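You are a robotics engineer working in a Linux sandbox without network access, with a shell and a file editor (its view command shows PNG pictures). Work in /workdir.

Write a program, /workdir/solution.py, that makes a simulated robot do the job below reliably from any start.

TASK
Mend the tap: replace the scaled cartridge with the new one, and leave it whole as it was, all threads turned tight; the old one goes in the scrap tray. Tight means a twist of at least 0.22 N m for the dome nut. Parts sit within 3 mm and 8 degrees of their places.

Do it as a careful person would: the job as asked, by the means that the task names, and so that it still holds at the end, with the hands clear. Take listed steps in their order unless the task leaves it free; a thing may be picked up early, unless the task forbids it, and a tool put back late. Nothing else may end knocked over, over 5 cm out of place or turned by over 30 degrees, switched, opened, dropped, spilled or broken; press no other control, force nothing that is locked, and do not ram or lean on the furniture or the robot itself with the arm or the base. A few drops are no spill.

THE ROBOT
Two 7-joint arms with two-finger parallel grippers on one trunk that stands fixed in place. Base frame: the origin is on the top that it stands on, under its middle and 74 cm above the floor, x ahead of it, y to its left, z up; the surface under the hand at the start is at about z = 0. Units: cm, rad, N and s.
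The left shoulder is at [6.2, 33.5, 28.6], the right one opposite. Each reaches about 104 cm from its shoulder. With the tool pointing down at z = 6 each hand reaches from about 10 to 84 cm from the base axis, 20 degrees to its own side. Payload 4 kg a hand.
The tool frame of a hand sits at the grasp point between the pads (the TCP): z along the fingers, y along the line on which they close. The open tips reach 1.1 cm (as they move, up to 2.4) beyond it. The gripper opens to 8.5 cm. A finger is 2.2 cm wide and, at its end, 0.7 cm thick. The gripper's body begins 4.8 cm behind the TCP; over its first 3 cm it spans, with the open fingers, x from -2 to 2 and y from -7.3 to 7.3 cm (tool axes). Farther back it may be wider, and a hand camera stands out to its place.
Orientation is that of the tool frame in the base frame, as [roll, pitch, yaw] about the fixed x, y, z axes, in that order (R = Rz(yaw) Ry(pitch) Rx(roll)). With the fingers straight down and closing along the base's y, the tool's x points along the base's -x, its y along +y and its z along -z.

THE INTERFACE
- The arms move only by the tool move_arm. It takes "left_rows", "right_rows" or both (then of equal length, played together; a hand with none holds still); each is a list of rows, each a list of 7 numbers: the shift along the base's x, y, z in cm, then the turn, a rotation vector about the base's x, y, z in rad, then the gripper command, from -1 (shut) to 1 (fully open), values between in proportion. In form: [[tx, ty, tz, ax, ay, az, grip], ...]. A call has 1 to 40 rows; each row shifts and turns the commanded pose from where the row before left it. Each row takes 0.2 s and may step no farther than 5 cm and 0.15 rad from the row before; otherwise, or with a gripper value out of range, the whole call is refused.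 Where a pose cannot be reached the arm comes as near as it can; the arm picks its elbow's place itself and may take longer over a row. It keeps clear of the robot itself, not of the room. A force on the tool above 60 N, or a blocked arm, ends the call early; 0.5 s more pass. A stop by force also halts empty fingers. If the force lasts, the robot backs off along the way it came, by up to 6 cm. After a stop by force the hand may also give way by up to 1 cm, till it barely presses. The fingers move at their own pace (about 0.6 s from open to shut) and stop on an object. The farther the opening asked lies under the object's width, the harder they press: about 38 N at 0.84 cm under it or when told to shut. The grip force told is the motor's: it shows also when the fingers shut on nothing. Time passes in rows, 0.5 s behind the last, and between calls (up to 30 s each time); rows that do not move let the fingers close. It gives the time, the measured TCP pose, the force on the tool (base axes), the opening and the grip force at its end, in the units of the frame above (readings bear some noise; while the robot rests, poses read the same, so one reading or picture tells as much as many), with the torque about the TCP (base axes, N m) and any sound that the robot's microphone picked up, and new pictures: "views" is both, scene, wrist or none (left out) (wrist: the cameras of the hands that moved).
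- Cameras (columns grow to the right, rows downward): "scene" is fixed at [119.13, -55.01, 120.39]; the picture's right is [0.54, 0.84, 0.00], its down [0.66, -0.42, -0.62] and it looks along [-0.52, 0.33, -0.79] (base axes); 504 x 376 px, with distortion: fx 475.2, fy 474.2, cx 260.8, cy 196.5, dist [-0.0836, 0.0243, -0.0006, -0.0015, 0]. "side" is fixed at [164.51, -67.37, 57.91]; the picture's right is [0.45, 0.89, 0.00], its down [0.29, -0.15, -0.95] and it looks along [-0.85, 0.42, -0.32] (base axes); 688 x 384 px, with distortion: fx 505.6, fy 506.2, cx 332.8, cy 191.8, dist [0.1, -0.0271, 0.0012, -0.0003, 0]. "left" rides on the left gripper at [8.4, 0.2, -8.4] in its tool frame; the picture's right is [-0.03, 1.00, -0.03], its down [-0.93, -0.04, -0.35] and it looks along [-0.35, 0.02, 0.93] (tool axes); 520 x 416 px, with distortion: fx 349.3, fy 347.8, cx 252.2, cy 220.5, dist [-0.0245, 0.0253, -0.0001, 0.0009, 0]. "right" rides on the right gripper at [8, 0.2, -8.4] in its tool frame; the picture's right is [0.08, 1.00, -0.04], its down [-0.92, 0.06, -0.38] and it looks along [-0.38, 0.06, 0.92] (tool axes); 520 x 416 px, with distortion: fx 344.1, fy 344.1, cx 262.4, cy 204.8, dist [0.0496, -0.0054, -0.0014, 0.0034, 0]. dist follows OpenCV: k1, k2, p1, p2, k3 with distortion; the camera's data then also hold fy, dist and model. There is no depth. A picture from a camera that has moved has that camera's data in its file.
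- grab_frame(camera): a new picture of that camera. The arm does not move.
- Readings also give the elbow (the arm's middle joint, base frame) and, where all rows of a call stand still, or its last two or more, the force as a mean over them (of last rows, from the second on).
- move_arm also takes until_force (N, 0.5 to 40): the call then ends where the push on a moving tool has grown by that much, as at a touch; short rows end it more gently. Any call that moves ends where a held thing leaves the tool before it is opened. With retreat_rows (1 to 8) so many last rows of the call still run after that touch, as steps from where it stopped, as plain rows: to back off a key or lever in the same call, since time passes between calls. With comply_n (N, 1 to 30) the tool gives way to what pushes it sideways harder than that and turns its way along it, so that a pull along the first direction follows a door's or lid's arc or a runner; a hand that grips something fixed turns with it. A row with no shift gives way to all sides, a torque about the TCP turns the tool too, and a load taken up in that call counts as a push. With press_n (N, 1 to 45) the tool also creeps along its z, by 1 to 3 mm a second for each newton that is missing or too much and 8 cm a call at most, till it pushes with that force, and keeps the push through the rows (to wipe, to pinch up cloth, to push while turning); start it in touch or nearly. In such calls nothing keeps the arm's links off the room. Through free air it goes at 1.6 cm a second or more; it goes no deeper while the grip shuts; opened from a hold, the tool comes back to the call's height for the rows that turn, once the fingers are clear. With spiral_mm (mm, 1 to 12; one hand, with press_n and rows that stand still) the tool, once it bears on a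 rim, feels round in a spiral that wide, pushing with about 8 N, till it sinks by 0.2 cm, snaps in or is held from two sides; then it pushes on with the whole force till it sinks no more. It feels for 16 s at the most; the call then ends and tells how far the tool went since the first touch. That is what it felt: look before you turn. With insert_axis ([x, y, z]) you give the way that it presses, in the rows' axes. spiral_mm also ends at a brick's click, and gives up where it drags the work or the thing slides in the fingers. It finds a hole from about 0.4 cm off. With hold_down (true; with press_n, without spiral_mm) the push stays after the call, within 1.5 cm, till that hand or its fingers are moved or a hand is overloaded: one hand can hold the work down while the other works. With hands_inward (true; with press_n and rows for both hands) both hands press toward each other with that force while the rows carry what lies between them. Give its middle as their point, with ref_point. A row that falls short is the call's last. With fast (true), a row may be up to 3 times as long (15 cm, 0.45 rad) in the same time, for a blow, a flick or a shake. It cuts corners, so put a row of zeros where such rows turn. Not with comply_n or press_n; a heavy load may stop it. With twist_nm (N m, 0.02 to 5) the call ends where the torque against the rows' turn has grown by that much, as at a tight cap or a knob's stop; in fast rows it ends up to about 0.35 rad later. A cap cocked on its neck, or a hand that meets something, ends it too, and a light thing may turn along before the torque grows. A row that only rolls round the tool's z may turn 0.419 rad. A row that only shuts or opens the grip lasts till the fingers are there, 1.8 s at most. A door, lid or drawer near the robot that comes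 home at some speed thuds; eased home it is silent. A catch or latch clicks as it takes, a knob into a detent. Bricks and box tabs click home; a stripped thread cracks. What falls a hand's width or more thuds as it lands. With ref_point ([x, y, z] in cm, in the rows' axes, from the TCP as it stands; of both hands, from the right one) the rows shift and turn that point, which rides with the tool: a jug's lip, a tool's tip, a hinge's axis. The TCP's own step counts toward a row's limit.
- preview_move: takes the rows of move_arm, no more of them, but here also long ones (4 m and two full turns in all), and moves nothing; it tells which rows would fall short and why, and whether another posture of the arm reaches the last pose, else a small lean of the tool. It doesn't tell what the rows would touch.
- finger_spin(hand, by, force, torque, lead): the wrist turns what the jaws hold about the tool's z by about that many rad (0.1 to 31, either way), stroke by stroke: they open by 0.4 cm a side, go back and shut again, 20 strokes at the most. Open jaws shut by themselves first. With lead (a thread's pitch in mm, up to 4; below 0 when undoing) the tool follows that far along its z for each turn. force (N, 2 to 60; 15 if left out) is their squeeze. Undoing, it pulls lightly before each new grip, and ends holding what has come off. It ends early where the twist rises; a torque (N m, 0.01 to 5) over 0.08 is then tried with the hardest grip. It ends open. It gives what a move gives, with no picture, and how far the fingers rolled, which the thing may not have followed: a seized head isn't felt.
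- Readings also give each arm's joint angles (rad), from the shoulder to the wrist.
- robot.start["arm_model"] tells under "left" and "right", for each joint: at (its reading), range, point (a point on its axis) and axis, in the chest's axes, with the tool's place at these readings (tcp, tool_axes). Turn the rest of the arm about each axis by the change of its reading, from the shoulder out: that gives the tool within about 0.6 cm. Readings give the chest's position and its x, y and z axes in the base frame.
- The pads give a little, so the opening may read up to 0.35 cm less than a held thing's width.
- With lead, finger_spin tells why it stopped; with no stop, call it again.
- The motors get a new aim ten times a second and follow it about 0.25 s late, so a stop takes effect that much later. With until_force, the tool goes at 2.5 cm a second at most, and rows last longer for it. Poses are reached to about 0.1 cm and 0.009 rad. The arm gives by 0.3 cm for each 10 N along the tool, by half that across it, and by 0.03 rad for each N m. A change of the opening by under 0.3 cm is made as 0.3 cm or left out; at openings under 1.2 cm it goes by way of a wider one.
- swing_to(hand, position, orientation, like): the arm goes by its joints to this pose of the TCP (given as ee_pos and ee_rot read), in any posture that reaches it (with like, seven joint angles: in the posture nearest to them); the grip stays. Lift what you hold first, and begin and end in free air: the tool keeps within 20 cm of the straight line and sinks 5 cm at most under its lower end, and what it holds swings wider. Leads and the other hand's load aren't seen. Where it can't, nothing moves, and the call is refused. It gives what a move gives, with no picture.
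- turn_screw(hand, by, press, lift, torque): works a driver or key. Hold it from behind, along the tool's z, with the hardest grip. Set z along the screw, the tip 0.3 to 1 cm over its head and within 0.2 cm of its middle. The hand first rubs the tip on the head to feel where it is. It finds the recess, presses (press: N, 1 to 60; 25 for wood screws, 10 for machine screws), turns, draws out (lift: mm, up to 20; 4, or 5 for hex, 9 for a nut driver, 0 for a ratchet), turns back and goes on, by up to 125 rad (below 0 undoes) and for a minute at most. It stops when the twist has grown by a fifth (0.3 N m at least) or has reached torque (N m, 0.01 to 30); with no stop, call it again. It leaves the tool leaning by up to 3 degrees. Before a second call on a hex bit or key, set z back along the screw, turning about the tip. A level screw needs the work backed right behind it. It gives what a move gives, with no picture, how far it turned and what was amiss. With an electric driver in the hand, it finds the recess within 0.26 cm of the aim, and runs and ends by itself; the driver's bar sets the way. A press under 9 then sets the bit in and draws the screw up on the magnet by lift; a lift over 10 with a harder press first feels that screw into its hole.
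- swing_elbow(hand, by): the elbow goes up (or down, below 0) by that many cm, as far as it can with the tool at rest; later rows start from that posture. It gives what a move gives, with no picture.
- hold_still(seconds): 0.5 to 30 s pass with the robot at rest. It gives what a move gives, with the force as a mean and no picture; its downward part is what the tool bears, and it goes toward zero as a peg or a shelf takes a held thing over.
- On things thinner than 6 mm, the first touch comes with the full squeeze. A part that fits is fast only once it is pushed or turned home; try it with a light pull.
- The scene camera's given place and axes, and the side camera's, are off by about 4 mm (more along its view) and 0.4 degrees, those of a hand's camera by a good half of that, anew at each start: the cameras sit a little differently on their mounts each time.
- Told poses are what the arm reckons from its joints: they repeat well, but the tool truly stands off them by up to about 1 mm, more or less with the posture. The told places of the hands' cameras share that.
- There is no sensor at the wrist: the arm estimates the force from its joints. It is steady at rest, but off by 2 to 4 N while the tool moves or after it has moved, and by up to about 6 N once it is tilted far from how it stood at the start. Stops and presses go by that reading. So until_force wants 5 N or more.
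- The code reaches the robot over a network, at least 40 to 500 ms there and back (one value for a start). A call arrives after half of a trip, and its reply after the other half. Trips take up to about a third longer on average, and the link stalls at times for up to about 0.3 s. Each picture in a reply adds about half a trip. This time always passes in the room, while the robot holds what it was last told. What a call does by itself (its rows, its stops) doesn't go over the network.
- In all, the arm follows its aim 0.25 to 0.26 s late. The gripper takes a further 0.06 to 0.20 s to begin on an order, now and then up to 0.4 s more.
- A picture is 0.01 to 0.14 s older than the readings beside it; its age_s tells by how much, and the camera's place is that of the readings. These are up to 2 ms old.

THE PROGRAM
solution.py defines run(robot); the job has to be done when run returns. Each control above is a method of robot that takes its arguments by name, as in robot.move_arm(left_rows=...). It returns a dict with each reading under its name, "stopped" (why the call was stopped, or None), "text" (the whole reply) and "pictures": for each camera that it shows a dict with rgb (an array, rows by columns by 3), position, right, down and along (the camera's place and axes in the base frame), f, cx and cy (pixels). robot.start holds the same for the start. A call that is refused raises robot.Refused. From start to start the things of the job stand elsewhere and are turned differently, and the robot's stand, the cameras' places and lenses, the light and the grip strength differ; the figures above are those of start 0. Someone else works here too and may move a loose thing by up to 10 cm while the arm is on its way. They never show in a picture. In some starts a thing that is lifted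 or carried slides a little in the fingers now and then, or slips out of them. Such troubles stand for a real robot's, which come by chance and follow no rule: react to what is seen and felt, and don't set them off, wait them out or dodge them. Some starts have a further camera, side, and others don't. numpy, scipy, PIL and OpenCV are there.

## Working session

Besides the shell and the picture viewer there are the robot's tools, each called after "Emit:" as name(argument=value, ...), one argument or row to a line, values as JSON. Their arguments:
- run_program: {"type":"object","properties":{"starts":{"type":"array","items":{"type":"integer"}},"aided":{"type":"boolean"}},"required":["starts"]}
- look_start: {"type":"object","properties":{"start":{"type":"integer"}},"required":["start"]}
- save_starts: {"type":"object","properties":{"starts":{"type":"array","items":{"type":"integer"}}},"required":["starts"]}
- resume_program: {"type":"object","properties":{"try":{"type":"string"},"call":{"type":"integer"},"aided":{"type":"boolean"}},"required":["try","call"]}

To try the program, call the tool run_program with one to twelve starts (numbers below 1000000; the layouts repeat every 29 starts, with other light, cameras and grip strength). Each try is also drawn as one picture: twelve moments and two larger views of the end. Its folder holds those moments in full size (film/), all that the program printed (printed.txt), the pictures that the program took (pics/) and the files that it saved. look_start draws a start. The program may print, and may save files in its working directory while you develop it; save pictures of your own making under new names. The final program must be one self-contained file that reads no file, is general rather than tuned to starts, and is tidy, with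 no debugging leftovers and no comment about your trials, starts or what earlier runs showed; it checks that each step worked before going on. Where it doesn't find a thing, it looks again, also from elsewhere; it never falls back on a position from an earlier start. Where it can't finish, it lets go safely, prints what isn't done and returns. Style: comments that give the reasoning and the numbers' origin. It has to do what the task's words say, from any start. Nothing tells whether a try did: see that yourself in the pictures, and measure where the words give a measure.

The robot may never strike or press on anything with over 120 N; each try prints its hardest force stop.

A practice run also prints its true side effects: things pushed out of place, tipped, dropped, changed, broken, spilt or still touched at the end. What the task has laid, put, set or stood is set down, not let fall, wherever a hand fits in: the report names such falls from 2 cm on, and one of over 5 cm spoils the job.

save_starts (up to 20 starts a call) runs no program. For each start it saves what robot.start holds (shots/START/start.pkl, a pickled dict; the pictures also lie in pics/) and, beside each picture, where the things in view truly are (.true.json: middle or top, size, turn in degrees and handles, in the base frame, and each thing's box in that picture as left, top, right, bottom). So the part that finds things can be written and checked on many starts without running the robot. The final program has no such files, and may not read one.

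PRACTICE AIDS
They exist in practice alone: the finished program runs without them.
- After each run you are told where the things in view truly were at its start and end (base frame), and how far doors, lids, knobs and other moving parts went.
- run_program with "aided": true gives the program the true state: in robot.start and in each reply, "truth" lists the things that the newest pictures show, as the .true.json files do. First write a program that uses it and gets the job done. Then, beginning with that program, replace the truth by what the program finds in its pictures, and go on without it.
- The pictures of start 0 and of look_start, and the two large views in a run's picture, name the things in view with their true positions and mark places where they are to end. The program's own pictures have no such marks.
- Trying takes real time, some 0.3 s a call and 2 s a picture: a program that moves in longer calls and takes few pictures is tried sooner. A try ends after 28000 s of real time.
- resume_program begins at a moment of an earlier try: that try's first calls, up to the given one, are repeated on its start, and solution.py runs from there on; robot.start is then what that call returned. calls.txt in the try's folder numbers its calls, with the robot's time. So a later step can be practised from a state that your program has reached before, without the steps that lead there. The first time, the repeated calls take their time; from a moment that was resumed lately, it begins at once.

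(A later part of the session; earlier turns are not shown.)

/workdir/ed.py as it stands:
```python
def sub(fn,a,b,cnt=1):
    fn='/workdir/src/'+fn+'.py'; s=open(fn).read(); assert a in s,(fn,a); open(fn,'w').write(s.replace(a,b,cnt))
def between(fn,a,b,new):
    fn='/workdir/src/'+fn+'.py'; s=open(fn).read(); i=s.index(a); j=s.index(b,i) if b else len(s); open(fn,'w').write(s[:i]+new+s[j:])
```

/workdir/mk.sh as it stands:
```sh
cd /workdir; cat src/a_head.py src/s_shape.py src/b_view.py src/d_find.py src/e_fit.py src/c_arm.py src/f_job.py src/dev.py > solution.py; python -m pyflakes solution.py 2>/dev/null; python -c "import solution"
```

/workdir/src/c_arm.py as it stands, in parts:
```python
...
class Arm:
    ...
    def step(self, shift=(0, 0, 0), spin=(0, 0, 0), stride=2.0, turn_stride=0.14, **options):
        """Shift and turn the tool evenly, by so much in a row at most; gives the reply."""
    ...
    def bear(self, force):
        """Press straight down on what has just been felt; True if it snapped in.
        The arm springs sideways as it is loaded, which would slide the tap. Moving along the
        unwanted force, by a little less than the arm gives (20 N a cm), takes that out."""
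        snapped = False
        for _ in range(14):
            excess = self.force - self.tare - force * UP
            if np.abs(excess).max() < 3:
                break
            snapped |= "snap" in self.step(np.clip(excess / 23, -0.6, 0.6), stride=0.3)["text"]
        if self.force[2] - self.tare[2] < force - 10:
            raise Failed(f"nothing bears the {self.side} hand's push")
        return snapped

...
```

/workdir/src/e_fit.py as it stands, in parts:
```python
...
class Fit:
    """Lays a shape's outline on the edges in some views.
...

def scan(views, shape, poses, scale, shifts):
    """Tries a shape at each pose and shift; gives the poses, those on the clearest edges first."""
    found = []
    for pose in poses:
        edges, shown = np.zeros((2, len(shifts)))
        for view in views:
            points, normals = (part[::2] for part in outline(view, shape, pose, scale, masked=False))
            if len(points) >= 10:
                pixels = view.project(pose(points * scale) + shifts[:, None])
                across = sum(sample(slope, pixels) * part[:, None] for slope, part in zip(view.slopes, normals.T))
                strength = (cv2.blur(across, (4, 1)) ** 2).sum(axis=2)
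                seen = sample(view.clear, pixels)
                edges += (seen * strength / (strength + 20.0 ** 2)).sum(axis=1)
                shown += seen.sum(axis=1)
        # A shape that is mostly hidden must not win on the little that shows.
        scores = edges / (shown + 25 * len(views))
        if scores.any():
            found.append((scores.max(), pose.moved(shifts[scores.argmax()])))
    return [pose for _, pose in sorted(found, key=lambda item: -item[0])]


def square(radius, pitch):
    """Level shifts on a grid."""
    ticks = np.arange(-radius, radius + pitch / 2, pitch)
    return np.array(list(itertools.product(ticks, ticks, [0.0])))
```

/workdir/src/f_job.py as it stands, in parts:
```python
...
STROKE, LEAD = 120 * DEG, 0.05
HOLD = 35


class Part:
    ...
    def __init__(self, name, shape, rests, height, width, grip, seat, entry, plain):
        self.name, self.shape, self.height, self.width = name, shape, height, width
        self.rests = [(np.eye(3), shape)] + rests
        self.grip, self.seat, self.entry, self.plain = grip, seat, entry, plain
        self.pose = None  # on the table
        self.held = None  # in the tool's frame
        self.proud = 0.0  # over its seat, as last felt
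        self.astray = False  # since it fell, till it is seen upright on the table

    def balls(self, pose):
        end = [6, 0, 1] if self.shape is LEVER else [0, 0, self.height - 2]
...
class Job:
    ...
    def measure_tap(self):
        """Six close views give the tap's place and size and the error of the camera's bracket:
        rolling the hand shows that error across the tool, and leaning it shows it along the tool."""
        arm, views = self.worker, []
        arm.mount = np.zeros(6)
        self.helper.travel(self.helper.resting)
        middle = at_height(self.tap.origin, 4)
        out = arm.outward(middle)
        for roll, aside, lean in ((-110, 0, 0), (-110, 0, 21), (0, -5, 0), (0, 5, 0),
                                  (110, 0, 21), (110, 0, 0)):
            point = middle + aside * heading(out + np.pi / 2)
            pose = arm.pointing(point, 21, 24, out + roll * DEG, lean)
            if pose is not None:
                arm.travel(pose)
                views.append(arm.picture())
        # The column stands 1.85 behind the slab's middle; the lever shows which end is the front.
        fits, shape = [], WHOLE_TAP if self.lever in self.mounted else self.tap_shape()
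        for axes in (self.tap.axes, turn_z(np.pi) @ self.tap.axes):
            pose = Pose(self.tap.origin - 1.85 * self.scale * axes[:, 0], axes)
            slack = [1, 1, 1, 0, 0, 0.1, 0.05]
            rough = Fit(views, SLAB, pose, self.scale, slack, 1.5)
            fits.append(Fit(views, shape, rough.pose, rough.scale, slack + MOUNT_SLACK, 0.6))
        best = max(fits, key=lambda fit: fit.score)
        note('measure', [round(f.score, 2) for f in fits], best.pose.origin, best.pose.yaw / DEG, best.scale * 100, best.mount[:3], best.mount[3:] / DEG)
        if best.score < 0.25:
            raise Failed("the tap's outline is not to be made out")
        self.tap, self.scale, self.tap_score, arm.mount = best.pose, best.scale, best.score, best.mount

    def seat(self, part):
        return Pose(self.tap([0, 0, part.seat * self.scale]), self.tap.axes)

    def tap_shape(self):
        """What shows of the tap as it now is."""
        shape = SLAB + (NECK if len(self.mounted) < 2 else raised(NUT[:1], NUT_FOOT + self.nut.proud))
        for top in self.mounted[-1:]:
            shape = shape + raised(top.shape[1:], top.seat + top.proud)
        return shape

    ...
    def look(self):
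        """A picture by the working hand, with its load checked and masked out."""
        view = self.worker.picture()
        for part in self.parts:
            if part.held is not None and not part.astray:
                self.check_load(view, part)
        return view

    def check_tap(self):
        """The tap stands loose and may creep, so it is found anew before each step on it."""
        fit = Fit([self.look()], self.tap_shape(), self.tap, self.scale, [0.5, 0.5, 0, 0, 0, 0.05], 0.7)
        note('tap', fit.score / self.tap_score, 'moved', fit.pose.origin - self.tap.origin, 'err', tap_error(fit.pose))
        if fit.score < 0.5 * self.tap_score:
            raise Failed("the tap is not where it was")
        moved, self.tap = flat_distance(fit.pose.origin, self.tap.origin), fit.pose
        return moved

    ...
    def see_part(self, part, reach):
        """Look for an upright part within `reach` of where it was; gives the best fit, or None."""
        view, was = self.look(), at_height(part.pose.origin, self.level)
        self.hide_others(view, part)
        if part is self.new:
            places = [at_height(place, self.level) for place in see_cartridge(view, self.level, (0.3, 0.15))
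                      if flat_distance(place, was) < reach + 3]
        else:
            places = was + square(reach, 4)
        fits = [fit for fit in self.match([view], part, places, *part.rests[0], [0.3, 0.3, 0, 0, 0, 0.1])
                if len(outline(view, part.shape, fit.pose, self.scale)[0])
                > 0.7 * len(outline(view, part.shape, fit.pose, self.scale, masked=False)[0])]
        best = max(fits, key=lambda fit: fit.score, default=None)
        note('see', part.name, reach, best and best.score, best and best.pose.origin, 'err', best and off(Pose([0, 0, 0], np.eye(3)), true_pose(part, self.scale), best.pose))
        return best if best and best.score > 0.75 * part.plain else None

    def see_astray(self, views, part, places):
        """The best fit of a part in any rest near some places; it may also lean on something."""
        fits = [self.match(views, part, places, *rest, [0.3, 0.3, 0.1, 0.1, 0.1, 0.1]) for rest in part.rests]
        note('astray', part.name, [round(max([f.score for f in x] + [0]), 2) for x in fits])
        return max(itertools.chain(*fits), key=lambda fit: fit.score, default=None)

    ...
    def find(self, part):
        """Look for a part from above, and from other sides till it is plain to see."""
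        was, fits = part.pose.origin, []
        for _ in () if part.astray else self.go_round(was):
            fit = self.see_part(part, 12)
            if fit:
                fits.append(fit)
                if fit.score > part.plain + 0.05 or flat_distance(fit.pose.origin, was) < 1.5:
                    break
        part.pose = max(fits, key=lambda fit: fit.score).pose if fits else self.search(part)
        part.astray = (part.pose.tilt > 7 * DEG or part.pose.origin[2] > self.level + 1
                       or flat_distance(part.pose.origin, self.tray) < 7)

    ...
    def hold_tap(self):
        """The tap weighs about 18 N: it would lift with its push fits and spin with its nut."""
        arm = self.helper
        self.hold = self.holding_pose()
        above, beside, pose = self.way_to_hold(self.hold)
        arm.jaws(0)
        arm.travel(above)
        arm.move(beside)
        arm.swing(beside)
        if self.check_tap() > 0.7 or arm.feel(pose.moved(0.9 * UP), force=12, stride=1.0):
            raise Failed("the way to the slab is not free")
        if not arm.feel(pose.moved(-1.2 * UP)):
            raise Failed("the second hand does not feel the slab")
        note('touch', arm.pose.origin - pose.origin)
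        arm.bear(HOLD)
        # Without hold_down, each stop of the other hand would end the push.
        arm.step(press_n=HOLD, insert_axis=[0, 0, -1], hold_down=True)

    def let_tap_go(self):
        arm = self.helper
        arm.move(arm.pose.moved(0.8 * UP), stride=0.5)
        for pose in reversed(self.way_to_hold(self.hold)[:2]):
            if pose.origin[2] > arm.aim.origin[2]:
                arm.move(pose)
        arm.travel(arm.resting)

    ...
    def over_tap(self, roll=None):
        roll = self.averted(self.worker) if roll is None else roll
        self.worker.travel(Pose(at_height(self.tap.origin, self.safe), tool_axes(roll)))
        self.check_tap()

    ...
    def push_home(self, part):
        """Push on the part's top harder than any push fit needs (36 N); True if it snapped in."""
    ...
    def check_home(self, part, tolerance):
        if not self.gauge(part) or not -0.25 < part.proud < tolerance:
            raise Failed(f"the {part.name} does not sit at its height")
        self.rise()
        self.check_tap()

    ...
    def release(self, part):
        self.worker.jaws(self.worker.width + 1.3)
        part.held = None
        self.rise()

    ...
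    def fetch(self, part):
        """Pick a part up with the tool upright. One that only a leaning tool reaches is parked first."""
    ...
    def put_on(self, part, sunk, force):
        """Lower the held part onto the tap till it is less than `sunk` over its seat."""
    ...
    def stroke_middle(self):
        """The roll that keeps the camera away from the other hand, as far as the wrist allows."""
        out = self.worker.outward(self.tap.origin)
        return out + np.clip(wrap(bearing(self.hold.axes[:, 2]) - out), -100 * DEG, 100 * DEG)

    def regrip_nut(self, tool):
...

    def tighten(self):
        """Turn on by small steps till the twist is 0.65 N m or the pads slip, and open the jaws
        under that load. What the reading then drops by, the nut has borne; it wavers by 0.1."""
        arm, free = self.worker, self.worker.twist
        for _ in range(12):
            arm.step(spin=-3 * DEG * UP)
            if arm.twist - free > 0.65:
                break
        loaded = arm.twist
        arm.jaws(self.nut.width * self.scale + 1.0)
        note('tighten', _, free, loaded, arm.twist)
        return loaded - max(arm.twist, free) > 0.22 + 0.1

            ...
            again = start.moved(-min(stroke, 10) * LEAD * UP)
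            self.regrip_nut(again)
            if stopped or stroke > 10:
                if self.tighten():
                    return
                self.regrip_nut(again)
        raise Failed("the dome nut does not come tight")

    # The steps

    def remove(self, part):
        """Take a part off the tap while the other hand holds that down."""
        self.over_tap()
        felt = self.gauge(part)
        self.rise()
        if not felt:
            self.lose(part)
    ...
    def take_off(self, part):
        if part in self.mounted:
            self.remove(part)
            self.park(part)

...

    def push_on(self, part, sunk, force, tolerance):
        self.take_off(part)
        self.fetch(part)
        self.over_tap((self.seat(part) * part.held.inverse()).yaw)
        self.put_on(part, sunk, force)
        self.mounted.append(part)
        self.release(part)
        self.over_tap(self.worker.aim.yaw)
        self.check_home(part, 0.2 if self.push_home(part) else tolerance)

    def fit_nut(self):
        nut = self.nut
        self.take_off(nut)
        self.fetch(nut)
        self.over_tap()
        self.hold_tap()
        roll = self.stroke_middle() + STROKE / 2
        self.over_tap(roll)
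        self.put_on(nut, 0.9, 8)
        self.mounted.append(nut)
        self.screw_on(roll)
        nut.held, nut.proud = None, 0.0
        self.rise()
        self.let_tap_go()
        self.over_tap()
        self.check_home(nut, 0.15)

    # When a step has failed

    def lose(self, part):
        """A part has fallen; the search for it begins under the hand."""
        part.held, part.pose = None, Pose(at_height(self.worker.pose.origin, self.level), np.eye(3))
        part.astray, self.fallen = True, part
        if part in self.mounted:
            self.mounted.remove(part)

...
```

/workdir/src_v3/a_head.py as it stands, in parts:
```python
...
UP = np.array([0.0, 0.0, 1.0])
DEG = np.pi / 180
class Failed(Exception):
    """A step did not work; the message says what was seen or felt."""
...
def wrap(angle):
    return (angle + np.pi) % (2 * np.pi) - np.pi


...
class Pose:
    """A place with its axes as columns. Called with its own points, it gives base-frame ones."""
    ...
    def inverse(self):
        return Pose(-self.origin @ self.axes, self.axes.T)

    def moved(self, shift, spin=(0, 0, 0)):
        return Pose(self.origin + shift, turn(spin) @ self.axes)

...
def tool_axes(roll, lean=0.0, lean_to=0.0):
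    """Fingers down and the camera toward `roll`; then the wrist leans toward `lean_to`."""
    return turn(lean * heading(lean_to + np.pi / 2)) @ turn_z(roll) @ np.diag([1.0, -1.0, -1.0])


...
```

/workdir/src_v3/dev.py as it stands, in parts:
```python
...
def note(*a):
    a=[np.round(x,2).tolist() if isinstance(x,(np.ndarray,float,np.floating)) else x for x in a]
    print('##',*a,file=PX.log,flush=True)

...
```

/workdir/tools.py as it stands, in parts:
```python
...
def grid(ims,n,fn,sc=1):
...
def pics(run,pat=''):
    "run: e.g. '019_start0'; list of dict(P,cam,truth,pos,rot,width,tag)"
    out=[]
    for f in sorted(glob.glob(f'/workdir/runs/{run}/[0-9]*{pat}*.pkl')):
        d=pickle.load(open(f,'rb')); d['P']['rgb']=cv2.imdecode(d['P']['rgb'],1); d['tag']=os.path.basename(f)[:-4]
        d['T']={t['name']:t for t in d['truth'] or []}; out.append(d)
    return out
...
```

```bash
cd /workdir; cat t9.py mock.py ds2.py tools.py ed.py lg.sh ctx.sh; ls; nproc
```

```text
# offline: search for fallen parts on logged 3-view sets
from ds2 import *
import solution as M, time
M.note=lambda *a:print('   ',*a)
class R: start=load(0)
def job(run,d):
    j=M.Job(R); T=d['TT']; j.tap,j.scale=tap_truth(T); j.tap=M.Pose(M.at_height(j.tap.origin,d['level']),j.tap.axes); j.scale=d['k']; j.tray=np.array(T['scrap tray']['centre']); return j
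if __name__=='__main__':
  for run,i,name in(('028_start9',57,'tap lever'),('028_start9',60,'tap lever'),('028_start12',47,'tap lever'),('028_start12',50,'tap lever')):
    D=[d for d in rp2(run,'see_part') if i<=int(d['tag'][:3])<i+3]; j=job(run,D[0]); j.mounted=[j.new,j.nut]; part=j.lever
    V=[d['v'] for d in D]; t=D[-1]['TT'][name]; t0=time.time()
    for v in V: j.hide_others(v,part)
    spots=M.at_height(D[0]['pos'],j.level)+M.square(24,1); P=M.busy_places(V,spots,8)
    print(run,i,t['centre'],t['yaw'],t['tilt'],[round(float(M.flat_distance(p,np.array(t['centre'])))) for p in P])
    hub=np.array(t['centre'])-2.9*M.heading(t['yaw']*DEG)
    f=j.see_astray(V,part,[M.at_height(hub+[.7,-.5,0],j.level)]); print(f.score,f.pose.origin.round(1),f.pose.yaw/DEG,f.pose.tilt/DEG,time.time()-t0)
# offline dry run of the planning on all layouts from truth
import sys; sys.path.insert(0,'/workdir')
import solution as S, numpy as np, time
from solution import *
from tools import *
from off import tap_truth
class Mock:
    class Refused(Exception): pass
    def __init__(s,n):
        s.start=load(n); s.st={k:v for k,v in s.start.items() if k.startswith(('left','right'))}; s.st.update(stopped=None,text='')
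    def swing_to(s,hand,position,orientation,like):
        s.st.update({hand+'_ee_pos':position,hand+'_ee_rot':orientation,hand+'_joint angles':like}); return s.st
    def move_arm(s,**k): return s.st
    swing_elbow=move_arm
def fake(n):
    T=truth(n)
    if n<12:
        for d in pics(f'019_start{n}')[:7]: T={**d['T'],**T}
    j=Job(Mock(n)); P,j.scale=tap_truth(T); j.tap=Pose(P.origin,P.axes)
    j.new.pose=Pose(at_height(T['new cartridge']['centre'],0) if 'new cartridge' in T else j.tap([-14,5,0]),np.eye(3)); j.tray=np.array(T['scrap tray'].get('centre') or T['scrap tray']['top'])
    t=Table.__new__(Table); g=table_grid(0.); t.corner=g[0,0,:2]; L=T.get('mixer tap leaflet') or dict(centre=j.tap([2,42,0]),yaw=j.tap.yaw/DEG,size=[42,19.3])
    loc=(g-L['centre'])@turn_z(L['yaw']*DEG); h=((np.abs(loc[...,0])<L['size'][0]/2+1)&(np.abs(loc[...,1])<L['size'][1]/2+1)).astype(np.uint8)
    t.open=depth(1-h)-depth(h); t.bare=t.open; j.table=t
    return j
if __name__=='__main__':
  for n in range(29):
    out=[]; S.note=lambda *a: out.append(a)
    j=fake(n); j.share_out(); j.helper.travel(j.helper.resting); txt=f'{n} {j.worker.side[0]} r{flat_distance(j.tap.origin,j.worker.shoulder):.0f}'; t0=time.time()
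    for part in (j.lever,j.nut,j.old):
        try:
            if part is j.nut: j.hand_over(j.fitter); j.worker.aim=Pose(at_height(j.tap.origin,j.safe),tool_axes(j.averted(j.worker)))
            else:
                a,ax=j.pulling_grip(part); txt+=f' | {a.side[0]} lean {out[-1][3]} F{out[-1][4]:.0f}'; j.hand_over(a); a.aim=withdrawn(j.grip_pose(part,j.seat(part),ax),j.safe)
            j.hold=j.holding_pose()
        except Failed as e: txt+=' FAILED '+str(e); break
        _,a,t,r,c=out[-1]; txt+=f' phi {a} cl {min(c):.1f}'
    old=j.old; old.held=j.grip_pose(old,j.seat(old),ax).inverse()*j.seat(old); arm=j.worker
    t=[(t,r,round(gap(arm.body(T),TRUNK))) for t in sorted(range(-60,61,3),key=abs) for r in (0,90,-90,140,-140) for T in [j.placing(old,at_height(j.tray,j.level+.4),t*DEG,r*DEG)] if arm.room(T,withdrawn(T,j.safe))>0]
    print(txt,'tray tilt',t[:1],round(time.time()-t0,1))
# pictures of runs >=026 with the program's own calibration (from the log)
from ds import *
import re
def calib_of(run):
    l=[x for x in open(f'/workdir/runs/{run}/log.txt') if x.startswith('## measure')]
    if not l: return None
    m=re.findall(r'\[[^\]]*\]|-?[0-9.]+',l[0].split('] ',1)[1]); o,yaw,k,a,b=[eval(x) for x in m]
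    return o[2],k/100,np.r_[a,np.array(b)*DEG]
def rp2(run,pat=''):
    c=calib_of(run)
    if c is None: return
    T={}; cam=None
    for d in pics(run):
        T={**T,**{t['name']:t for t in d['truth'] or [] if 'centre' in t}}; d['TT']=T
        if 'measure_tap' in d['tag']:
            if cam and int(d['tag'][:3])>25: return
            cam=d['cam']
        if pat in d['tag'] and cam and d['cam']!='scene':
            d['v']=masked(d['P'],d['pos'],d['rot'],d['width'],c[2] if d['cam']==cam else None); d['level'],d['k']=c[:2]; d['run']=run; yield d
KINDS={'new cartridge':(CARTRIDGE,'cart'),'scaled cartridge':(CARTRIDGE,'cart'),'dome nut':(NUT,'nut'),'tap lever':(LEVER,'lever')}
def nearest(d):
    n=min((n for n in KINDS if n in d['TT']),key=lambda n:np.linalg.norm((np.array(d['TT'][n]['centre'])-d['pos'])*[1,1,.3])); return n,part_truth(d['TT'][n],d['k'],KINDS[n][1])
R26=['026_start%d'%i for i in (0,1,2,3,4,5,7,12,15,17,19)]
import pickle, json, glob, os, numpy as np, cv2
def load(s):
    return pickle.load(open(f'/workdir/shots/{s}/start.pkl','rb'))
def truth(s):
    T={}
    for f in glob.glob(f'/workdir/shots/{s}/pics/*true.json'):
        for t in json.load(open(f))['things']: T[t['name']]=t
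    return T
def grid(ims,n,fn,sc=1):
    h=max(i.shape[0] for i in ims); w=max(i.shape[1] for i in ims)
    R=(len(ims)+n-1)//n
    G=np.zeros((R*h,n*w,3),np.uint8)
    for k,i in enumerate(ims):
        if i.ndim==2: i=np.dstack([i]*3)
        G[k//n*h:k//n*h+i.shape[0],k%n*w:k%n*w+i.shape[1]]=i
    if sc!=1: G=cv2.resize(G,None,fx=sc,fy=sc,interpolation=cv2.INTER_AREA if sc<1 else cv2.INTER_CUBIC)
    cv2.imwrite(fn,G[...,::-1])
def rp(run,name): return pickle.load(open(glob.glob(f'/workdir/runs/{run}*/{name}.pkl')[0],'rb'))
def proj(P,X):
    X=np.asarray(X,float)-P['position']; z=X@P['along']; x=X@P['right']/z; y=X@P['down']/z
    k1,k2,p1,p2,k3=P['dist']; r=x*x+y*y; d=1+k1*r+k2*r*r+k3*r**3
    return np.stack([P['f']*(x*d+2*p1*x*y+p2*(r+2*x*x))+P['cx'],P['fy']*(y*d+p1*(r+2*y*y)+2*p2*x*y)+P['cy']],-1)
def crop(P,X,half,out=400):
    u=proj(P,X); h=half*P['f']/((np.array(X)-P['position'])@P['along']); k=out/(2*h)
    M=np.array([[k,0,out/2-k*u[0]],[0,k,out/2-k*u[1]]]); return cv2.warpAffine(P['rgb'],M,(out,out),flags=cv2.INTER_CUBIC),M
def pics(run,pat=''):
    "run: e.g. '019_start0'; list of dict(P,cam,truth,pos,rot,width,tag)"
    out=[]
    for f in sorted(glob.glob(f'/workdir/runs/{run}/[0-9]*{pat}*.pkl')):
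        d=pickle.load(open(f,'rb')); d['P']['rgb']=cv2.imdecode(d['P']['rgb'],1); d['tag']=os.path.basename(f)[:-4]
        d['T']={t['name']:t for t in d['truth'] or []}; out.append(d)
    return out
def rstart(run): return pickle.load(open(f'/workdir/runs/{run}/start.pkl','rb'))
def sub(fn,a,b,cnt=1):
    fn='/workdir/src/'+fn+'.py'; s=open(fn).read(); assert a in s,(fn,a); open(fn,'w').write(s.replace(a,b,cnt))
def between(fn,a,b,new):
    fn='/workdir/src/'+fn+'.py'; s=open(fn).read(); i=s.index(a); j=s.index(b,i) if b else len(s); open(fn,'w').write(s[:i]+new+s[j:])
# lg.sh run from to : log lines between call numbers
awk -v a=$2 -v b=$3 '/^[0-9]+ /{n=$1} n>=a && n<=b' runs/$1/log.txt | sed 's/; the commanded pose is now the measured one/;cmd=meas/; s#/step##; s/  */ /g; s/, /,/g' | cut -c1-${4:-200}
# ctx.sh run pattern before after [nth] [width]
n=$(grep -n "$2" runs/$1/log.txt | sed -n "${5:-1}p" | cut -d: -f1); sed -n "$((n-$3)),$((n+$4))p" runs/$1/log.txt | sed 's/; the commanded pose is now the measured one//; s#/step##; s/  */ /g; s/, /,/g; s/stopped in row/STOP/; s/([a-z]* hand): //; s/the torque grew by the amount asked/twist/' | cut -c1-${6:-175}
base2.py
base3.py
base_explore.py
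calib.py
ctx.sh
ds.py
ds2.py
ed.py
kin.py
last.sh
lg.sh
mk.sh
mkx.py
mock.py
off.py
pics
runs
shots
solution.py
src
src_v1
src_v3
start0
t1.py
t10.py
t2.py
t3.py
t4.py
t5.py
t6.py
t7.py
t8.py
t9.py
tools.py
v
x1.py
x2.py
x3.py
2
```

```bash
cd /workdir && cp -r src src_v4; grep -n "blocked\|TROUBLE" runs/030_start26/log.txt | cut -c1-260 | head; sh ctx.sh 030_start26 blocked 9 4 1 230; echo; grep -h "## tighten" runs/030_*/log.txt runs/028_*/log.txt
```

```text
79:71 129.4 hold_tap/bear/step r [60.56, 23.75, 5.11] roll -85.0 F [1.4, -2.5, 1.9] T 0.28 w 0.0 g 37    ['stops so far: 1', 'stopped in row 1 (right hand): the arm was blocked (hand on something outside); the commanded pose is now the measured one']
80:## TROUBLE take the lever off the right arm fell short: stopped in row 1 (right hand): the arm was blocked (hand on something outside); the commanded pose is now the measured one
186:160 288.0 hold_tap/bear/step r [60.68, 23.85, 5.12] roll -83.8 F [2.3, -1.0, 1.4] T 0.48 w 0.0 g 37    ['stops so far: 2', 'stopped in row 1 (right hand): the arm was blocked (hand on something outside); the commanded pose is now the measured one']
187:## TROUBLE take the dome nut off the right arm fell short: stopped in row 1 (right hand): the arm was blocked (hand on something outside); the commanded pose is now the measured one
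227:194 346.0 hold_tap/bear/step r [60.64, 23.85, 5.11] roll -84.2 F [3.2, -3.6, 1.5] T 0.47 w 0.0 g 37    ['stops so far: 3', 'stopped in row 1 (right hand): the arm was blocked (hand on something outside); the commanded pose is now the measured one']
228:## TROUBLE take the dome nut off the right arm fell short: stopped in row 1 (right hand): the arm was blocked (hand on something outside); the commanded pose is now the measured one
268:228 405.1 hold_tap/bear/step r [60.64, 23.95, 5.11] roll -84.0 F [1.5, -1.3, 1.5] T 0.36 w 0.0 g 38    ['stops so far: 4', 'stopped in row 1 (right hand): the arm was blocked (hand on something outside); the commanded pose is now the measured one']
269:## TROUBLE take the dome nut off the right arm fell short: stopped in row 1 (right hand): the arm was blocked (hand on something outside); the commanded pose is now the measured one
309:262 461.4 hold_tap/bear/step r [60.57, 23.9, 5.11] roll -84.5 F [2.1, 0.2, -0.1] T 0.34 w 0.0 g 37    ['stops so far: 5', 'stopped in row 1 (right hand): the arm was blocked (hand on something outside); the commanded pose is now the measured one']
310:## TROUBLE take the dome nut off the right arm fell short: stopped in row 1 (right hand): the arm was blocked (hand on something outside); the commanded pose is now the measured one
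63 120.5 feel/move r [60.58,23.9,5.14] roll -87.1 F [1.5,-1.7,0.4] T 0.37 w 0.0 g 37 {'until_force': 7} 
## touch [-0.01,-0.03,0.26]
64 121.7 hold_tap/bear r [60.59,23.9,5.13] roll -86.8 F [-1.0,-3.0,6.4] T 0.38 w 0.0 g 37 
65 122.9 hold_tap/bear r [60.58,23.88,5.12] roll -86.5 F [-0.8,-3.8,12.4] T 0.42 w 0.0 g 37 
66 124.1 hold_tap/bear r [60.58,23.87,5.11] roll -86.2 F [-2.0,-4.3,18.3] T 0.42 w 0.0 g 37 
67 125.3 hold_tap/bear r [60.57,23.85,5.1] roll -85.9 F [-1.5,-5.1,23.8] T 0.4 w 0.0 g 37 
68 126.3 hold_tap/bear r [60.56,23.83,5.08] roll -85.5 F [-0.2,-3.9,28.1] T 0.42 w 0.0 g 37 
69 127.3 hold_tap/bear r [60.55,23.82,5.08] roll -85.2 F [1.7,-1.9,29.9] T 0.41 w 0.0 g 37 
70 128.1 hold_tap/bear r [60.55,23.82,5.07] roll -85.2 F [1.0,-2.8,32.1] T 0.4 w 0.0 g 38 
71 129.4 hold_tap/bear r [60.56,23.75,5.11] roll -85.0 F [1.4,-2.5,1.9] T 0.28 w 0.0 g 37 ['stops so far: 1','STOP 1 the arm was blocked (hand on something outside)']
## TROUBLE take the lever off the right arm fell short: STOP 1 the arm was blocked (hand on something outside)
72 130.2 let_go/move l [57.83,29.84,20.74] roll -3.5 F [-0.2,1.0,-1.7] T -0.45 w 5.45 g 0 ['stops so far: 1']
73 131.2 let_tap_go/move r [60.55,23.83,5.87] roll -84.9 F [2.3,-1.2,-0.5] T 0.23 w 0.0 g 37 ['stops so far: 1']
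74 133.9 let_tap_go/move r [60.96,16.22,15.87] roll -86.9 F [2.2,-0.8,0.4] T 0.3 w 0.0 g 37 ['stops so far: 1']

## tighten 4 0.26 1.07 -0.09
## tighten 5 0.34 1.0 -0.14
## tighten 6 0.31 1.1 0.14
## tighten 2 0.24 0.94 0.06
## tighten 2 0.21 1.06 0.21
## tighten 1 -0.11 0.83 0.07
## tighten 11 0.44 0.8 0.02
## tighten 1 0.19 0.93 0.09
## tighten 8 -0.07 0.66 -0.15
## tighten 1 -0.52 0.26 -0.05
## tighten 1 -0.06 0.61 -0.1
## tighten 4 0.02 0.75 0.1
## tighten 10 -0.1 0.56 0.04
## tighten 2 0.0 0.85 0.03
## tighten 4 0.39 1.18 -0.26
## tighten 0 -0.4 0.71 0.18
## tighten 1 -0.22 0.65 -0.04
## tighten 0 -0.19 0.76 -0.28
## tighten 4 0.3 1.15 0.03
## tighten 7 0.41 1.17 0.0
## tighten 1 0.43 1.2 0.08
## tighten 1 0.35 1.1 0.05
```

```bash
cd /workdir && cat x3.py; sh ctx.sh 030_start27 "## tighten" 22 12 1 190
```

```text
def exp(robot):
    a=Arm(robot,'left'); a.opening=0; y0=a.pose.yaw
    def rep(t):
        T={t['name']:t for t in robot.grab_frame(camera='left')['truth']}
        print(t,round(wrap(a.pose.yaw-y0)/DEG),'n',int(T['dome nut']['yaw']),'b',int(T['mixer tap body']['yaw']),a.twist,end=' | ')
    rep('')
    for i in range(12): a.step(spin=-10*DEG*UP,turn_stride=.07); rep('')
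    a.jaws(5.9); rep('open'); a.step(spin=120*DEG*UP); a.grip(4.8); rep('re')
    for i in range(12): a.step(spin=-3*DEG*UP); rep('')
    for i in range(3): print('still',a.step()['left_wrist_torque'][2],end=' ')
    print(robot.hold_still(seconds=2)['left_wrist_torque'])
    a.jaws(5.9); rep('open')
417 877.6 screw_on/regrip_nut/raise_elbow l [22.86,-16.93,13.04] roll 128.5 F [0.5,0.5,1.8] T -0.18 w 6.08 g 0 [1.1,0.7,-0.3,1.5,0.3,1.0,2.6] ['left hand out of reach,approached as far as th
418 881.5 regrip_nut/move l [22.79,-17.1,13.2] roll -111.4 F [0.3,0.9,2.8] T -0.05 w 6.08 g 0 [1.4,0.7,0.2,1.5,-0.2,1.0,0.8] 
419 883.4 grip/jaws l [22.86,-17.11,13.2] roll -111.5 F [2.8,-1.8,2.5] T -0.12 w 5.21 g 64 
## holding [0.9,0.2,34.6]
420 884.5 fit_nut/screw_on l [22.86,-17.11,13.2] roll -111.5 F [2.5,-0.5,7.5] T -0.11 w 5.21 g 64 
421 891.4 fit_nut/screw_on l [22.82,-16.84,13.1] roll 129.1 F [0.1,2.3,10.8] T 0.65 w 5.21 g 64 [1.1,0.7,-0.3,1.5,0.2,1.0,2.6] {'twist_nm': 0.5} 
## do up 11 [0.05,0.26,-0.36]
422 892.5 regrip_nut/move l [22.82,-16.83,13.06] roll 128.7 F [-0.1,-6.1,-4.3] T -0.56 w 5.21 g 64 
423 894.2 regrip_nut/jaws l [22.8,-16.84,12.99] roll 128.7 F [-0.4,0.2,2.8] T -0.14 w 6.11 g 0 
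424 898.2 regrip_nut/move l [22.8,-17.07,13.17] roll -111.5 F [-0.4,-0.6,0.6] T -0.18 w 6.11 g 0 [1.4,0.7,0.2,1.5,-0.2,1.0,0.8] 
425 900.1 grip/jaws l [22.76,-17.11,13.15] roll -111.5 F [-4.2,3.6,1.1] T -0.07 w 5.24 g 65 
## holding [-0.4,-0.9,35.0]
426 901.3 screw_on/tighten l [22.72,-17.05,13.12] roll -113.7 F [-1.3,-0.2,2.8] T 0.55 w 5.24 g 64 
427 902.4 screw_on/tighten l [22.77,-17.01,13.09] roll -116.7 F [-5.4,1.6,6.4] T -0.23 w 5.24 g 65 
428 903.5 screw_on/tighten l [22.86,-16.96,13.05] roll -119.7 F [5.2,-3.9,2.6] T 0.37 w 5.24 g 65 
429 904.8 screw_on/tighten l [22.93,-16.9,13.0] roll -122.7 F [1.9,-1.4,2.1] T -0.43 w 5.24 g 64 
430 906.1 screw_on/tighten l [22.98,-16.84,12.94] roll -125.5 F [-0.2,5.4,0.2] T 0.01 w 5.24 g 64 
431 907.2 screw_on/tighten l [23.05,-16.82,12.9] roll -128.1 F [-0.5,6.7,1.4] T -0.1 w 5.24 g 65 
432 908.3 screw_on/tighten l [23.1,-16.75,12.84] roll -131.1 F [1.8,8.1,2.7] T 0.47 w 5.24 g 65 
433 909.4 screw_on/tighten l [23.18,-16.7,12.77] roll -134.1 F [0.8,7.0,1.1] T 0.16 w 5.24 g 64 
434 910.4 screw_on/tighten l [23.28,-16.65,12.73] roll -136.9 F [2.7,7.6,1.6] T 0.66 w 5.24 g 64 
435 913.0 tighten/jaws l [23.34,-16.65,12.62] roll -137.2 F [0.7,1.7,1.4] T -0.15 w 6.17 g 0 
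## tighten 8 -0.07 0.66 -0.15
436 915.2 rise/move l [22.83,-17.09,21.38] roll -138.4 F [-0.1,0.7,1.3] T -0.2 w 6.17 g 0 
437 917.2 let_tap_go/move r [25.71,-21.86,6.18] roll -56.7 F [-2.7,-0.7,-0.6] T -0.37 w 0.0 g 53 
438 919.7 let_tap_go/move r [30.09,-28.59,16.6] roll -57.7 F [-1.5,-0.5,-1.3] T -0.33 w 0.0 g 52 
439 922.5 let_tap_go/move r [30.01,-28.55,33.05] roll -57.7 F [-1.9,-0.4,-1.0] T -0.29 w 0.0 g 52 
440 924.5 let_tap_go/travel/swing r [29.97,-44.91,40.03] roll -55.8 F [-1.4,0.8,-0.6] T -0.01 w 0.0 g 52 [-0.7,0.1,0.0,1.5,-0.2,1.9,-0.3] 
441 926.4 let_tap_go/travel/swing r [21.9,-60.71,40.02] roll -59.9 F [-1.1,-0.9,-0.1] T 0.11 w 0.0 g 52 [-0.9,0.0,0.2,1.6,-0.0,1.6,0.0] 
442 930.0 over_tap/travel l [22.75,-17.1,21.42] roll 31.0 F [-0.1,-2.5,1.1] T -0.1 w 6.17 g 0 [1.7,0.7,0.8,1.4,-0.5,1.3,-1.4] 
443 933.2 over_tap/travel/swing l [22.83,-15.55,22.0] roll 30.5 F [2.5,-1.7,0.6] T -0.31 w 6.17 g 0 [1.2,0.6,0.0,1.3,-0.0,1.3,-1.8] 
444 934.6 over_tap/travel/swing l [22.78,-17.07,21.18] roll 28.6 F [0.5,0.9,1.9] T -0.09 w 6.17 g 0 [1.2,0.6,0.0,1.3,0.0,1.2,-1.7] 
445 PIC 048_fit_nut-over_tap-check_tap body [23.9,-14.6,5.7] y78.0 t0 | new cartridge [23.5,-16.4,11.8] y74.0 t0 | dome nut [23.5,-16.6,11.5] y126.0 t0
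## tap 0.19 moved [0.25,0.02,0.0] err [-0.42,-0.51,0.18] 13.9
## TROUBLE tighten the dome nut the tap is not where it was
```

```bash
cd /workdir && ls runs | grep 031; cat runs/031*/printed.txt | cut -c1-1500; for r in 030_start27 030_start14 030_start20 030_start23 028_start0 028_start19; do echo $r; grep "fit_nut/screw_on/step.*twist_nm\|screw_on/tighten" runs/$r/log.txt | sed 's/.*\(screw_on\|tighten\)\/step//; s/F .* T/T/; s/ w [0-9.]*//; s/\[[^]]*\]//; s/\[[-0-9., ]*\]//; s/{.*}//; s/\[.stops.*stopped in row/STOP/; s/(.*//; s/\[.stops.*//' | tr -s ' ' | tr '\n' '|'; echo; done
```

```text
031_start5
 0 n -118 b 166 -0.04 |  -10 n -128 b 166 -0.06 |  -20 n -138 b 166 0.14 |  -30 n -148 b 166 0.43 |  -40 n -149 b 166 0.25 |  -49 n -151 b 166 0.36 |  -59 n -154 b 166 0.29 |  -70 n -154 b 166 0.19 |  -79 n -154 b 166 0.49 |  -89 n -154 b 166 0.17 |  -99 n -155 b 165 0.39 |  -109 n -155 b 165 0.26 |  -119 n -155 b 165 0.43 | open -120 n -155 b 165 0.0 | re 0 n -155 b 165 -0.01 |  -2 n -155 b 165 0.17 |  -6 n -155 b 165 0.02 |  -8 n -155 b 165 0.4 |  -11 n -155 b 165 0.53 |  -14 n -155 b 165 0.4 |  -17 n -155 b 165 0.29 |  -20 n -155 b 165 0.25 |  -23 n -155 b 165 0.19 |  -27 n -155 b 165 0.13 |  -29 n -155 b 165 0.28 |  -32 n -156 b 165 0.49 |  -35 n -156 b 165 0.49 | still 0.47 still 0.32 still 0.27 [0.03, 0.01, 0.33]
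open -36 n -156 b 165 -0.04 | calls 60 pics 28 cpu 1
030_start27
 l roll 128.6 T -0.17 g 64 | l roll 128.5 T -0.1 g 64 | l roll 128.4 T -0.15 g 64 | l roll 128.8 T -0.02 g 64 | l roll 128.4 T -0.08 g 64 | l roll 128.7 T -0.12 g 65 | l roll 128.6 T -0.1 g 63 | l roll 128.4 T -0.13 g 65 | l roll 128.6 T -0.14 g 65 | l roll 128.4 T -0.26 g 65 | l roll 129.1 T 0.65 g 64 | l roll -113.7 T 0.55 g 64 | l roll -116.7 T -0.23 g 65 | l roll -119.7 T 0.37 g 65 | l roll -122.7 T -0.43 g 64 | l roll -125.5 T 0.01 g 64 | l roll -128.1 T -0.1 g 65 | l roll -131.1 T 0.47 g 65 | l roll -134.1 T 0.16 g 64 | l roll -136.9 T 0.66 g 64 | l roll 128.9 T -0.06 g 64 | l roll 129.0 T -0.04 g 64 | l roll 128.9 T -0.02 g 64 | l roll 129.0 T 0.05 g 65 | l roll 129.1 T -0.1 g 64 | l roll 128.8 T -0.16 g 64 | l roll 129.0 T -0.06 g 64 | l roll 129.0 T -0.14 g 64 | l roll 128.8 T -0.09 g 64 | l roll 128.7 T -0.18 g 65 | l roll 129.6 T 0.46 g 64 | l roll -113.7 T -0.18 g 65 | l roll -116.4 T 0.26 g 64 | l roll -112.4 T -0.29 g 65 ['stopped in row 2 | l roll -112.5 T 0.43 g 65 | l roll -115.4 T 0.61 g 65 |
030_start14
 l roll 18.1 T 0.19 g 48 | l roll 18.6 T 0.01 g 49 | l roll 18.2 T 0.03 g 49 | l roll 18.4 T 0.06 g 49 | l roll 18.4 T -0.04 g 48 | l roll 18.4 T -0.01 g 49 | l roll 18.4 T 0.17 g 48 | l roll 74.4 T -0.43 g 48 ['stopped in row 17 | l roll 137.0 T 0.31 g 48 | l roll 134.4 T 0.51 g 47 | l roll 131.7 T 0.55 g 46 | l roll 128.7 T 0.87 g 47 | l roll 126.2 T 1.07 g 47 |
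030_start20
 l roll 17.4 T 0.13 g 91 | l roll 17.1 T 0.06 g 92 | l roll 17.0 T 0.04 g 93 | l roll 17.1 T 0.07 g 93 | l roll 17.0 T 0.04 g 92 | l roll 16.9 T -0.02 g 91 | l roll 17.0 T 0.22 g 92 | l roll 16.9 T 0.09 g 92 | l roll 17.1 T 0.15 g 92 | l roll 17.2 T 0.05 g 92 | l roll 19.1 T -0.31 g 91 ['stopped in row 30 | l roll 135.1 T 0.69 g 92 | l roll 132.8 T 0.34 g 91 | l roll 130.2 T 0.94 g 92 |
030_start23
 l roll -18.4 T 0.14 g 90 | l roll -18.5 T 0.21 g 89 | l roll -18.4 T 0.08 g 90 | l roll -18.4 T 0.01 g 89 | l roll -18.5 T 0.19 g 90 | l roll -18.3 T 0.06 g 89 | l roll -18.3 T 0.04 g 89 | l roll -18.3 T 0.18 g 88 | l roll -2.9 T -0.3 g 89 ['stopped in row 28 | l roll 99.7 T -0.04 g 90 | l roll 97.2 T 0.83 g 89 |
028_start0
 r roll -71.5 T 0.18 g 38 | r roll -71.4 T 0.18 g 37 | r roll -71.8 T 0.06 g 38 | r roll -71.7 T 0.11 g 38 | r roll -71.8 T 0.1 g 38 | r roll -71.9 T 0.06 g 38 | r roll -71.8 T 0.03 g 37 | r roll -71.7 T 0.09 g 38 | r roll -71.8 T 0.11 g 38 | r roll 17.1 T -0.36 g 37 ['stopped in row 9 | r roll 46.6 T 0.34 g 38 | r roll 44.1 T 0.38 g 37 | r roll 41.5 T 0.85 g 36 |
028_start19
 l roll 36.7 T -0.02 g 87 | l roll 36.4 T 0.13 g 88 | l roll 36.9 T 0.12 g 86 | l roll 36.4 T 0.12 g 86 | l roll 36.8 T 0.11 g 88 | l roll 36.7 T 0.13 g 87 | l roll 36.8 T 0.1 g 88 | l roll 36.7 T 0.04 g 90 | l roll 37.1 T 0.4 g 89 | l roll 152.3 T 0.08 g 86 ['stopped in row 3 | l roll 154.3 T 0.06 g 88 | l roll 151.7 T 0.51 g 87 | l roll 148.7 T 0.56 g 88 | l roll 146.2 T 0.59 g 87 | l roll 143.6 T 1.15 g 87 |
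```

```bash
cd /workdir && cat > /tmp/e1.py <<'EOF'
import sys; sys.path.insert(0,'/workdir')
from ed import *
# 1. bear: a limited lead
between('c_arm','        snapped = False\n        for _ in range(14):','        if self.force[2] - self.tare[2] < force - 10','''        snapped = False
        for _ in range(14):
            excess = self.force - self.tare - force * UP
            if np.abs(excess).max() < 3:
                break
            snapped |= "snap" in self.step(np.clip(excess / 23, -0.6, 0.6), stride=0.3)["text"]
''')
sub('f_job','arm.bear(HOLD)\n','arm.bear(HOLD - 8)\n')
# 2. tighten
between('f_job','    def tighten(self):','    # The steps','''    def tighten(self, idle):
        """Turn on by small steps; True once the twist is surely enough. Readings under load
        scatter by up to 0.27 N m, so the mean of the last few must clear twice its error."""
        arm, twists = self.worker, []
        axis, yaw = arm.pose.origin, self.tap.yaw
        for count in range(1, 31):
            # Holding the nut in its place keeps the tap from swivelling round the other hand.
            arm.step(0.7 * (axis - arm.pose.origin), (-0.3 if twists and twists[-1] > 0.55 else -3) * DEG * UP)
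            twists.append(arm.twist - idle)
            if any(np.mean(twists[-last:]) > TIGHT + 0.55 / np.sqrt(last) for last in range(4, count + 1)):
                note('tighten', idle, np.array(twists))
                return True
            if count % 6 == 0:
                self.check_tap()
                if abs(wrap(self.tap.yaw - yaw)) > 8 * DEG:
                    break
        note('tighten weak', idle, np.array(twists))
        return np.mean(twists) > TIGHT  # the pads slip, so this is all that they can give

    def screw_on(self, roll):
        arm = self.worker
        start = Pose(arm.pose.origin, tool_axes(roll))
        self.regrip_nut(start)
        idle = [arm.twist]  # what is read while the nut runs freely
        for stroke in range(1, 17):
            arm.step(-0.3 * UP)  # 5 N keep the nut on its thread
            # A stop takes 0.25 s, so the strokes slow down where the thread (3 turns) may end.
            stopped = arm.step(-LEAD * UP, -STROKE * UP, turn_stride=0.14 if stroke < 8 else 0.07,
                               twist_nm=0.5)["stopped"]
            note('do up', stroke, arm.pose.origin - start.origin)
            if not stopped:
                idle.append(arm.twist)
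            again = start.moved(-min(stroke, 10) * LEAD * UP)
            self.regrip_nut(again)
            if stopped or stroke > 10:
                if self.tighten(np.median(idle)):
                    return
                self.regrip_nut(again)
        raise Failed("the dome nut does not come tight")

''')
sub('f_job','HOLD = 35\n','HOLD, TIGHT = 35, 0.22\n')
between('f_job','        fit = Fit([self.look()], self.tap_shape(), self.tap','        note(\'tap\'','''        views, shape = [self.look()], self.tap_shape()

        def fit_from(*poses):
            return best_fit(Fit(views, shape, pose, self.scale, [0.5, 0.5, 0, 0, 0, 0.05], 0.7) for pose in poses)

        fit = fit_from(self.tap)
        if fit.score < 0.7 * self.tap_score:
            turned = [self.tap.moved(0, angle * DEG * UP) for angle in range(-30, 31, 2)]
            fit = fit_from(self.tap, *scan(views, shape, turned, self.scale, square(2.4, 0.15))[:3])
''')
sub('e_fit','\n\ndef scan(','''

def best_fit(fits):
    return max(fits, key=lambda fit: fit.score, default=None)


def scan(''')
between('f_job','    def push_on(','    # When a step has failed','''    def push_on(self, part, sunk, force, tolerance):
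        if not part.unchecked:
            self.take_off(part)
            self.fetch(part)
            self.over_tap((self.seat(part) * part.held.inverse()).yaw)
            self.put_on(part, sunk, force)
            self.mounted.append(part)
            self.release(part)
            part.unchecked = True
        self.over_tap(self.worker.aim.yaw)
        part.unchecked = False
        self.check_home(part, 0.2 if self.push_home(part) else tolerance)

    def fit_nut(self):
        nut = self.nut
        if not nut.unchecked:
            self.take_off(nut)
            self.fetch(nut)
            self.over_tap()
            self.hold_tap()
            roll = self.stroke_middle() + STROKE / 2
            self.over_tap(roll)
            self.put_on(nut, 0.9, 8)
            self.mounted.append(nut)
            self.screw_on(roll)
            nut.unchecked, nut.proud = True, 0.0
            self.release(nut)
            self.let_tap_go()
        self.over_tap()
        nut.unchecked = False
        self.check_home(nut, 0.15)

''')
sub('f_job','''till it is seen upright on the table
''','''till it is seen upright on the table
        self.unchecked = False  # fitted, but its height not yet felt
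''')
sub('f_job','best = max(fits, key=lambda fit: fit.score)\n','best = best_fit(fits)\n')
sub('f_job','best = max(fits, key=lambda fit: fit.score, default=None)','best = best_fit(fits)')
sub('f_job','max(itertools.chain(*fits), key=lambda fit: fit.score, default=None)','best_fit(itertools.chain(*fits))')
sub('f_job','max(fits, key=lambda fit: fit.score).pose','best_fit(fits).pose')
EOF
python /tmp/e1.py; sh mk.sh
cat > /tmp/v1.py <<'EOF'
import sys; sys.path.insert(0,'/workdir')
from ds2 import *
ims=[]
for run,idx in (('030_start18',(17,18)),('030_start28',(47,48)),('030_start16',(32,)),('028_start9',(57,58)),('028_start12',(47,48))):
    for d in pics(run):
        if int(d['tag'][:3]) in idx: ims.append(d['P']['rgb'])
grid(ims,3,'/workdir/v/a.png',0.8)
EOF
python /tmp/v1.py; grep -h "bear/step" runs/030_*/log.txt | grep push_home | awk '{print $0}' | grep -c blocked;  for r in 030_start18 030_start28 030_start16; do ls runs/$r | grep -i "search\|three" | tr '\n' ' ' | sed 's/_[a-z_-]*.pkl//g'; echo; done
```

```text
0
017 018 019 020 021 022 023 024 025 026 027 028 053 054 055 056 057 058 060 061 062 063 064 065 067 068 069 070 071 072 074 075 076 077 078 079 080 081 082 083 084 085 
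047 048 049 050 051 052 053 054 055 056 057 058 060 061 062 063 064 065 070 071 072 073 074 075 
032 033 034 035 036 037 038 039 040 041 042 043 045 046 047 048 049 050 
```

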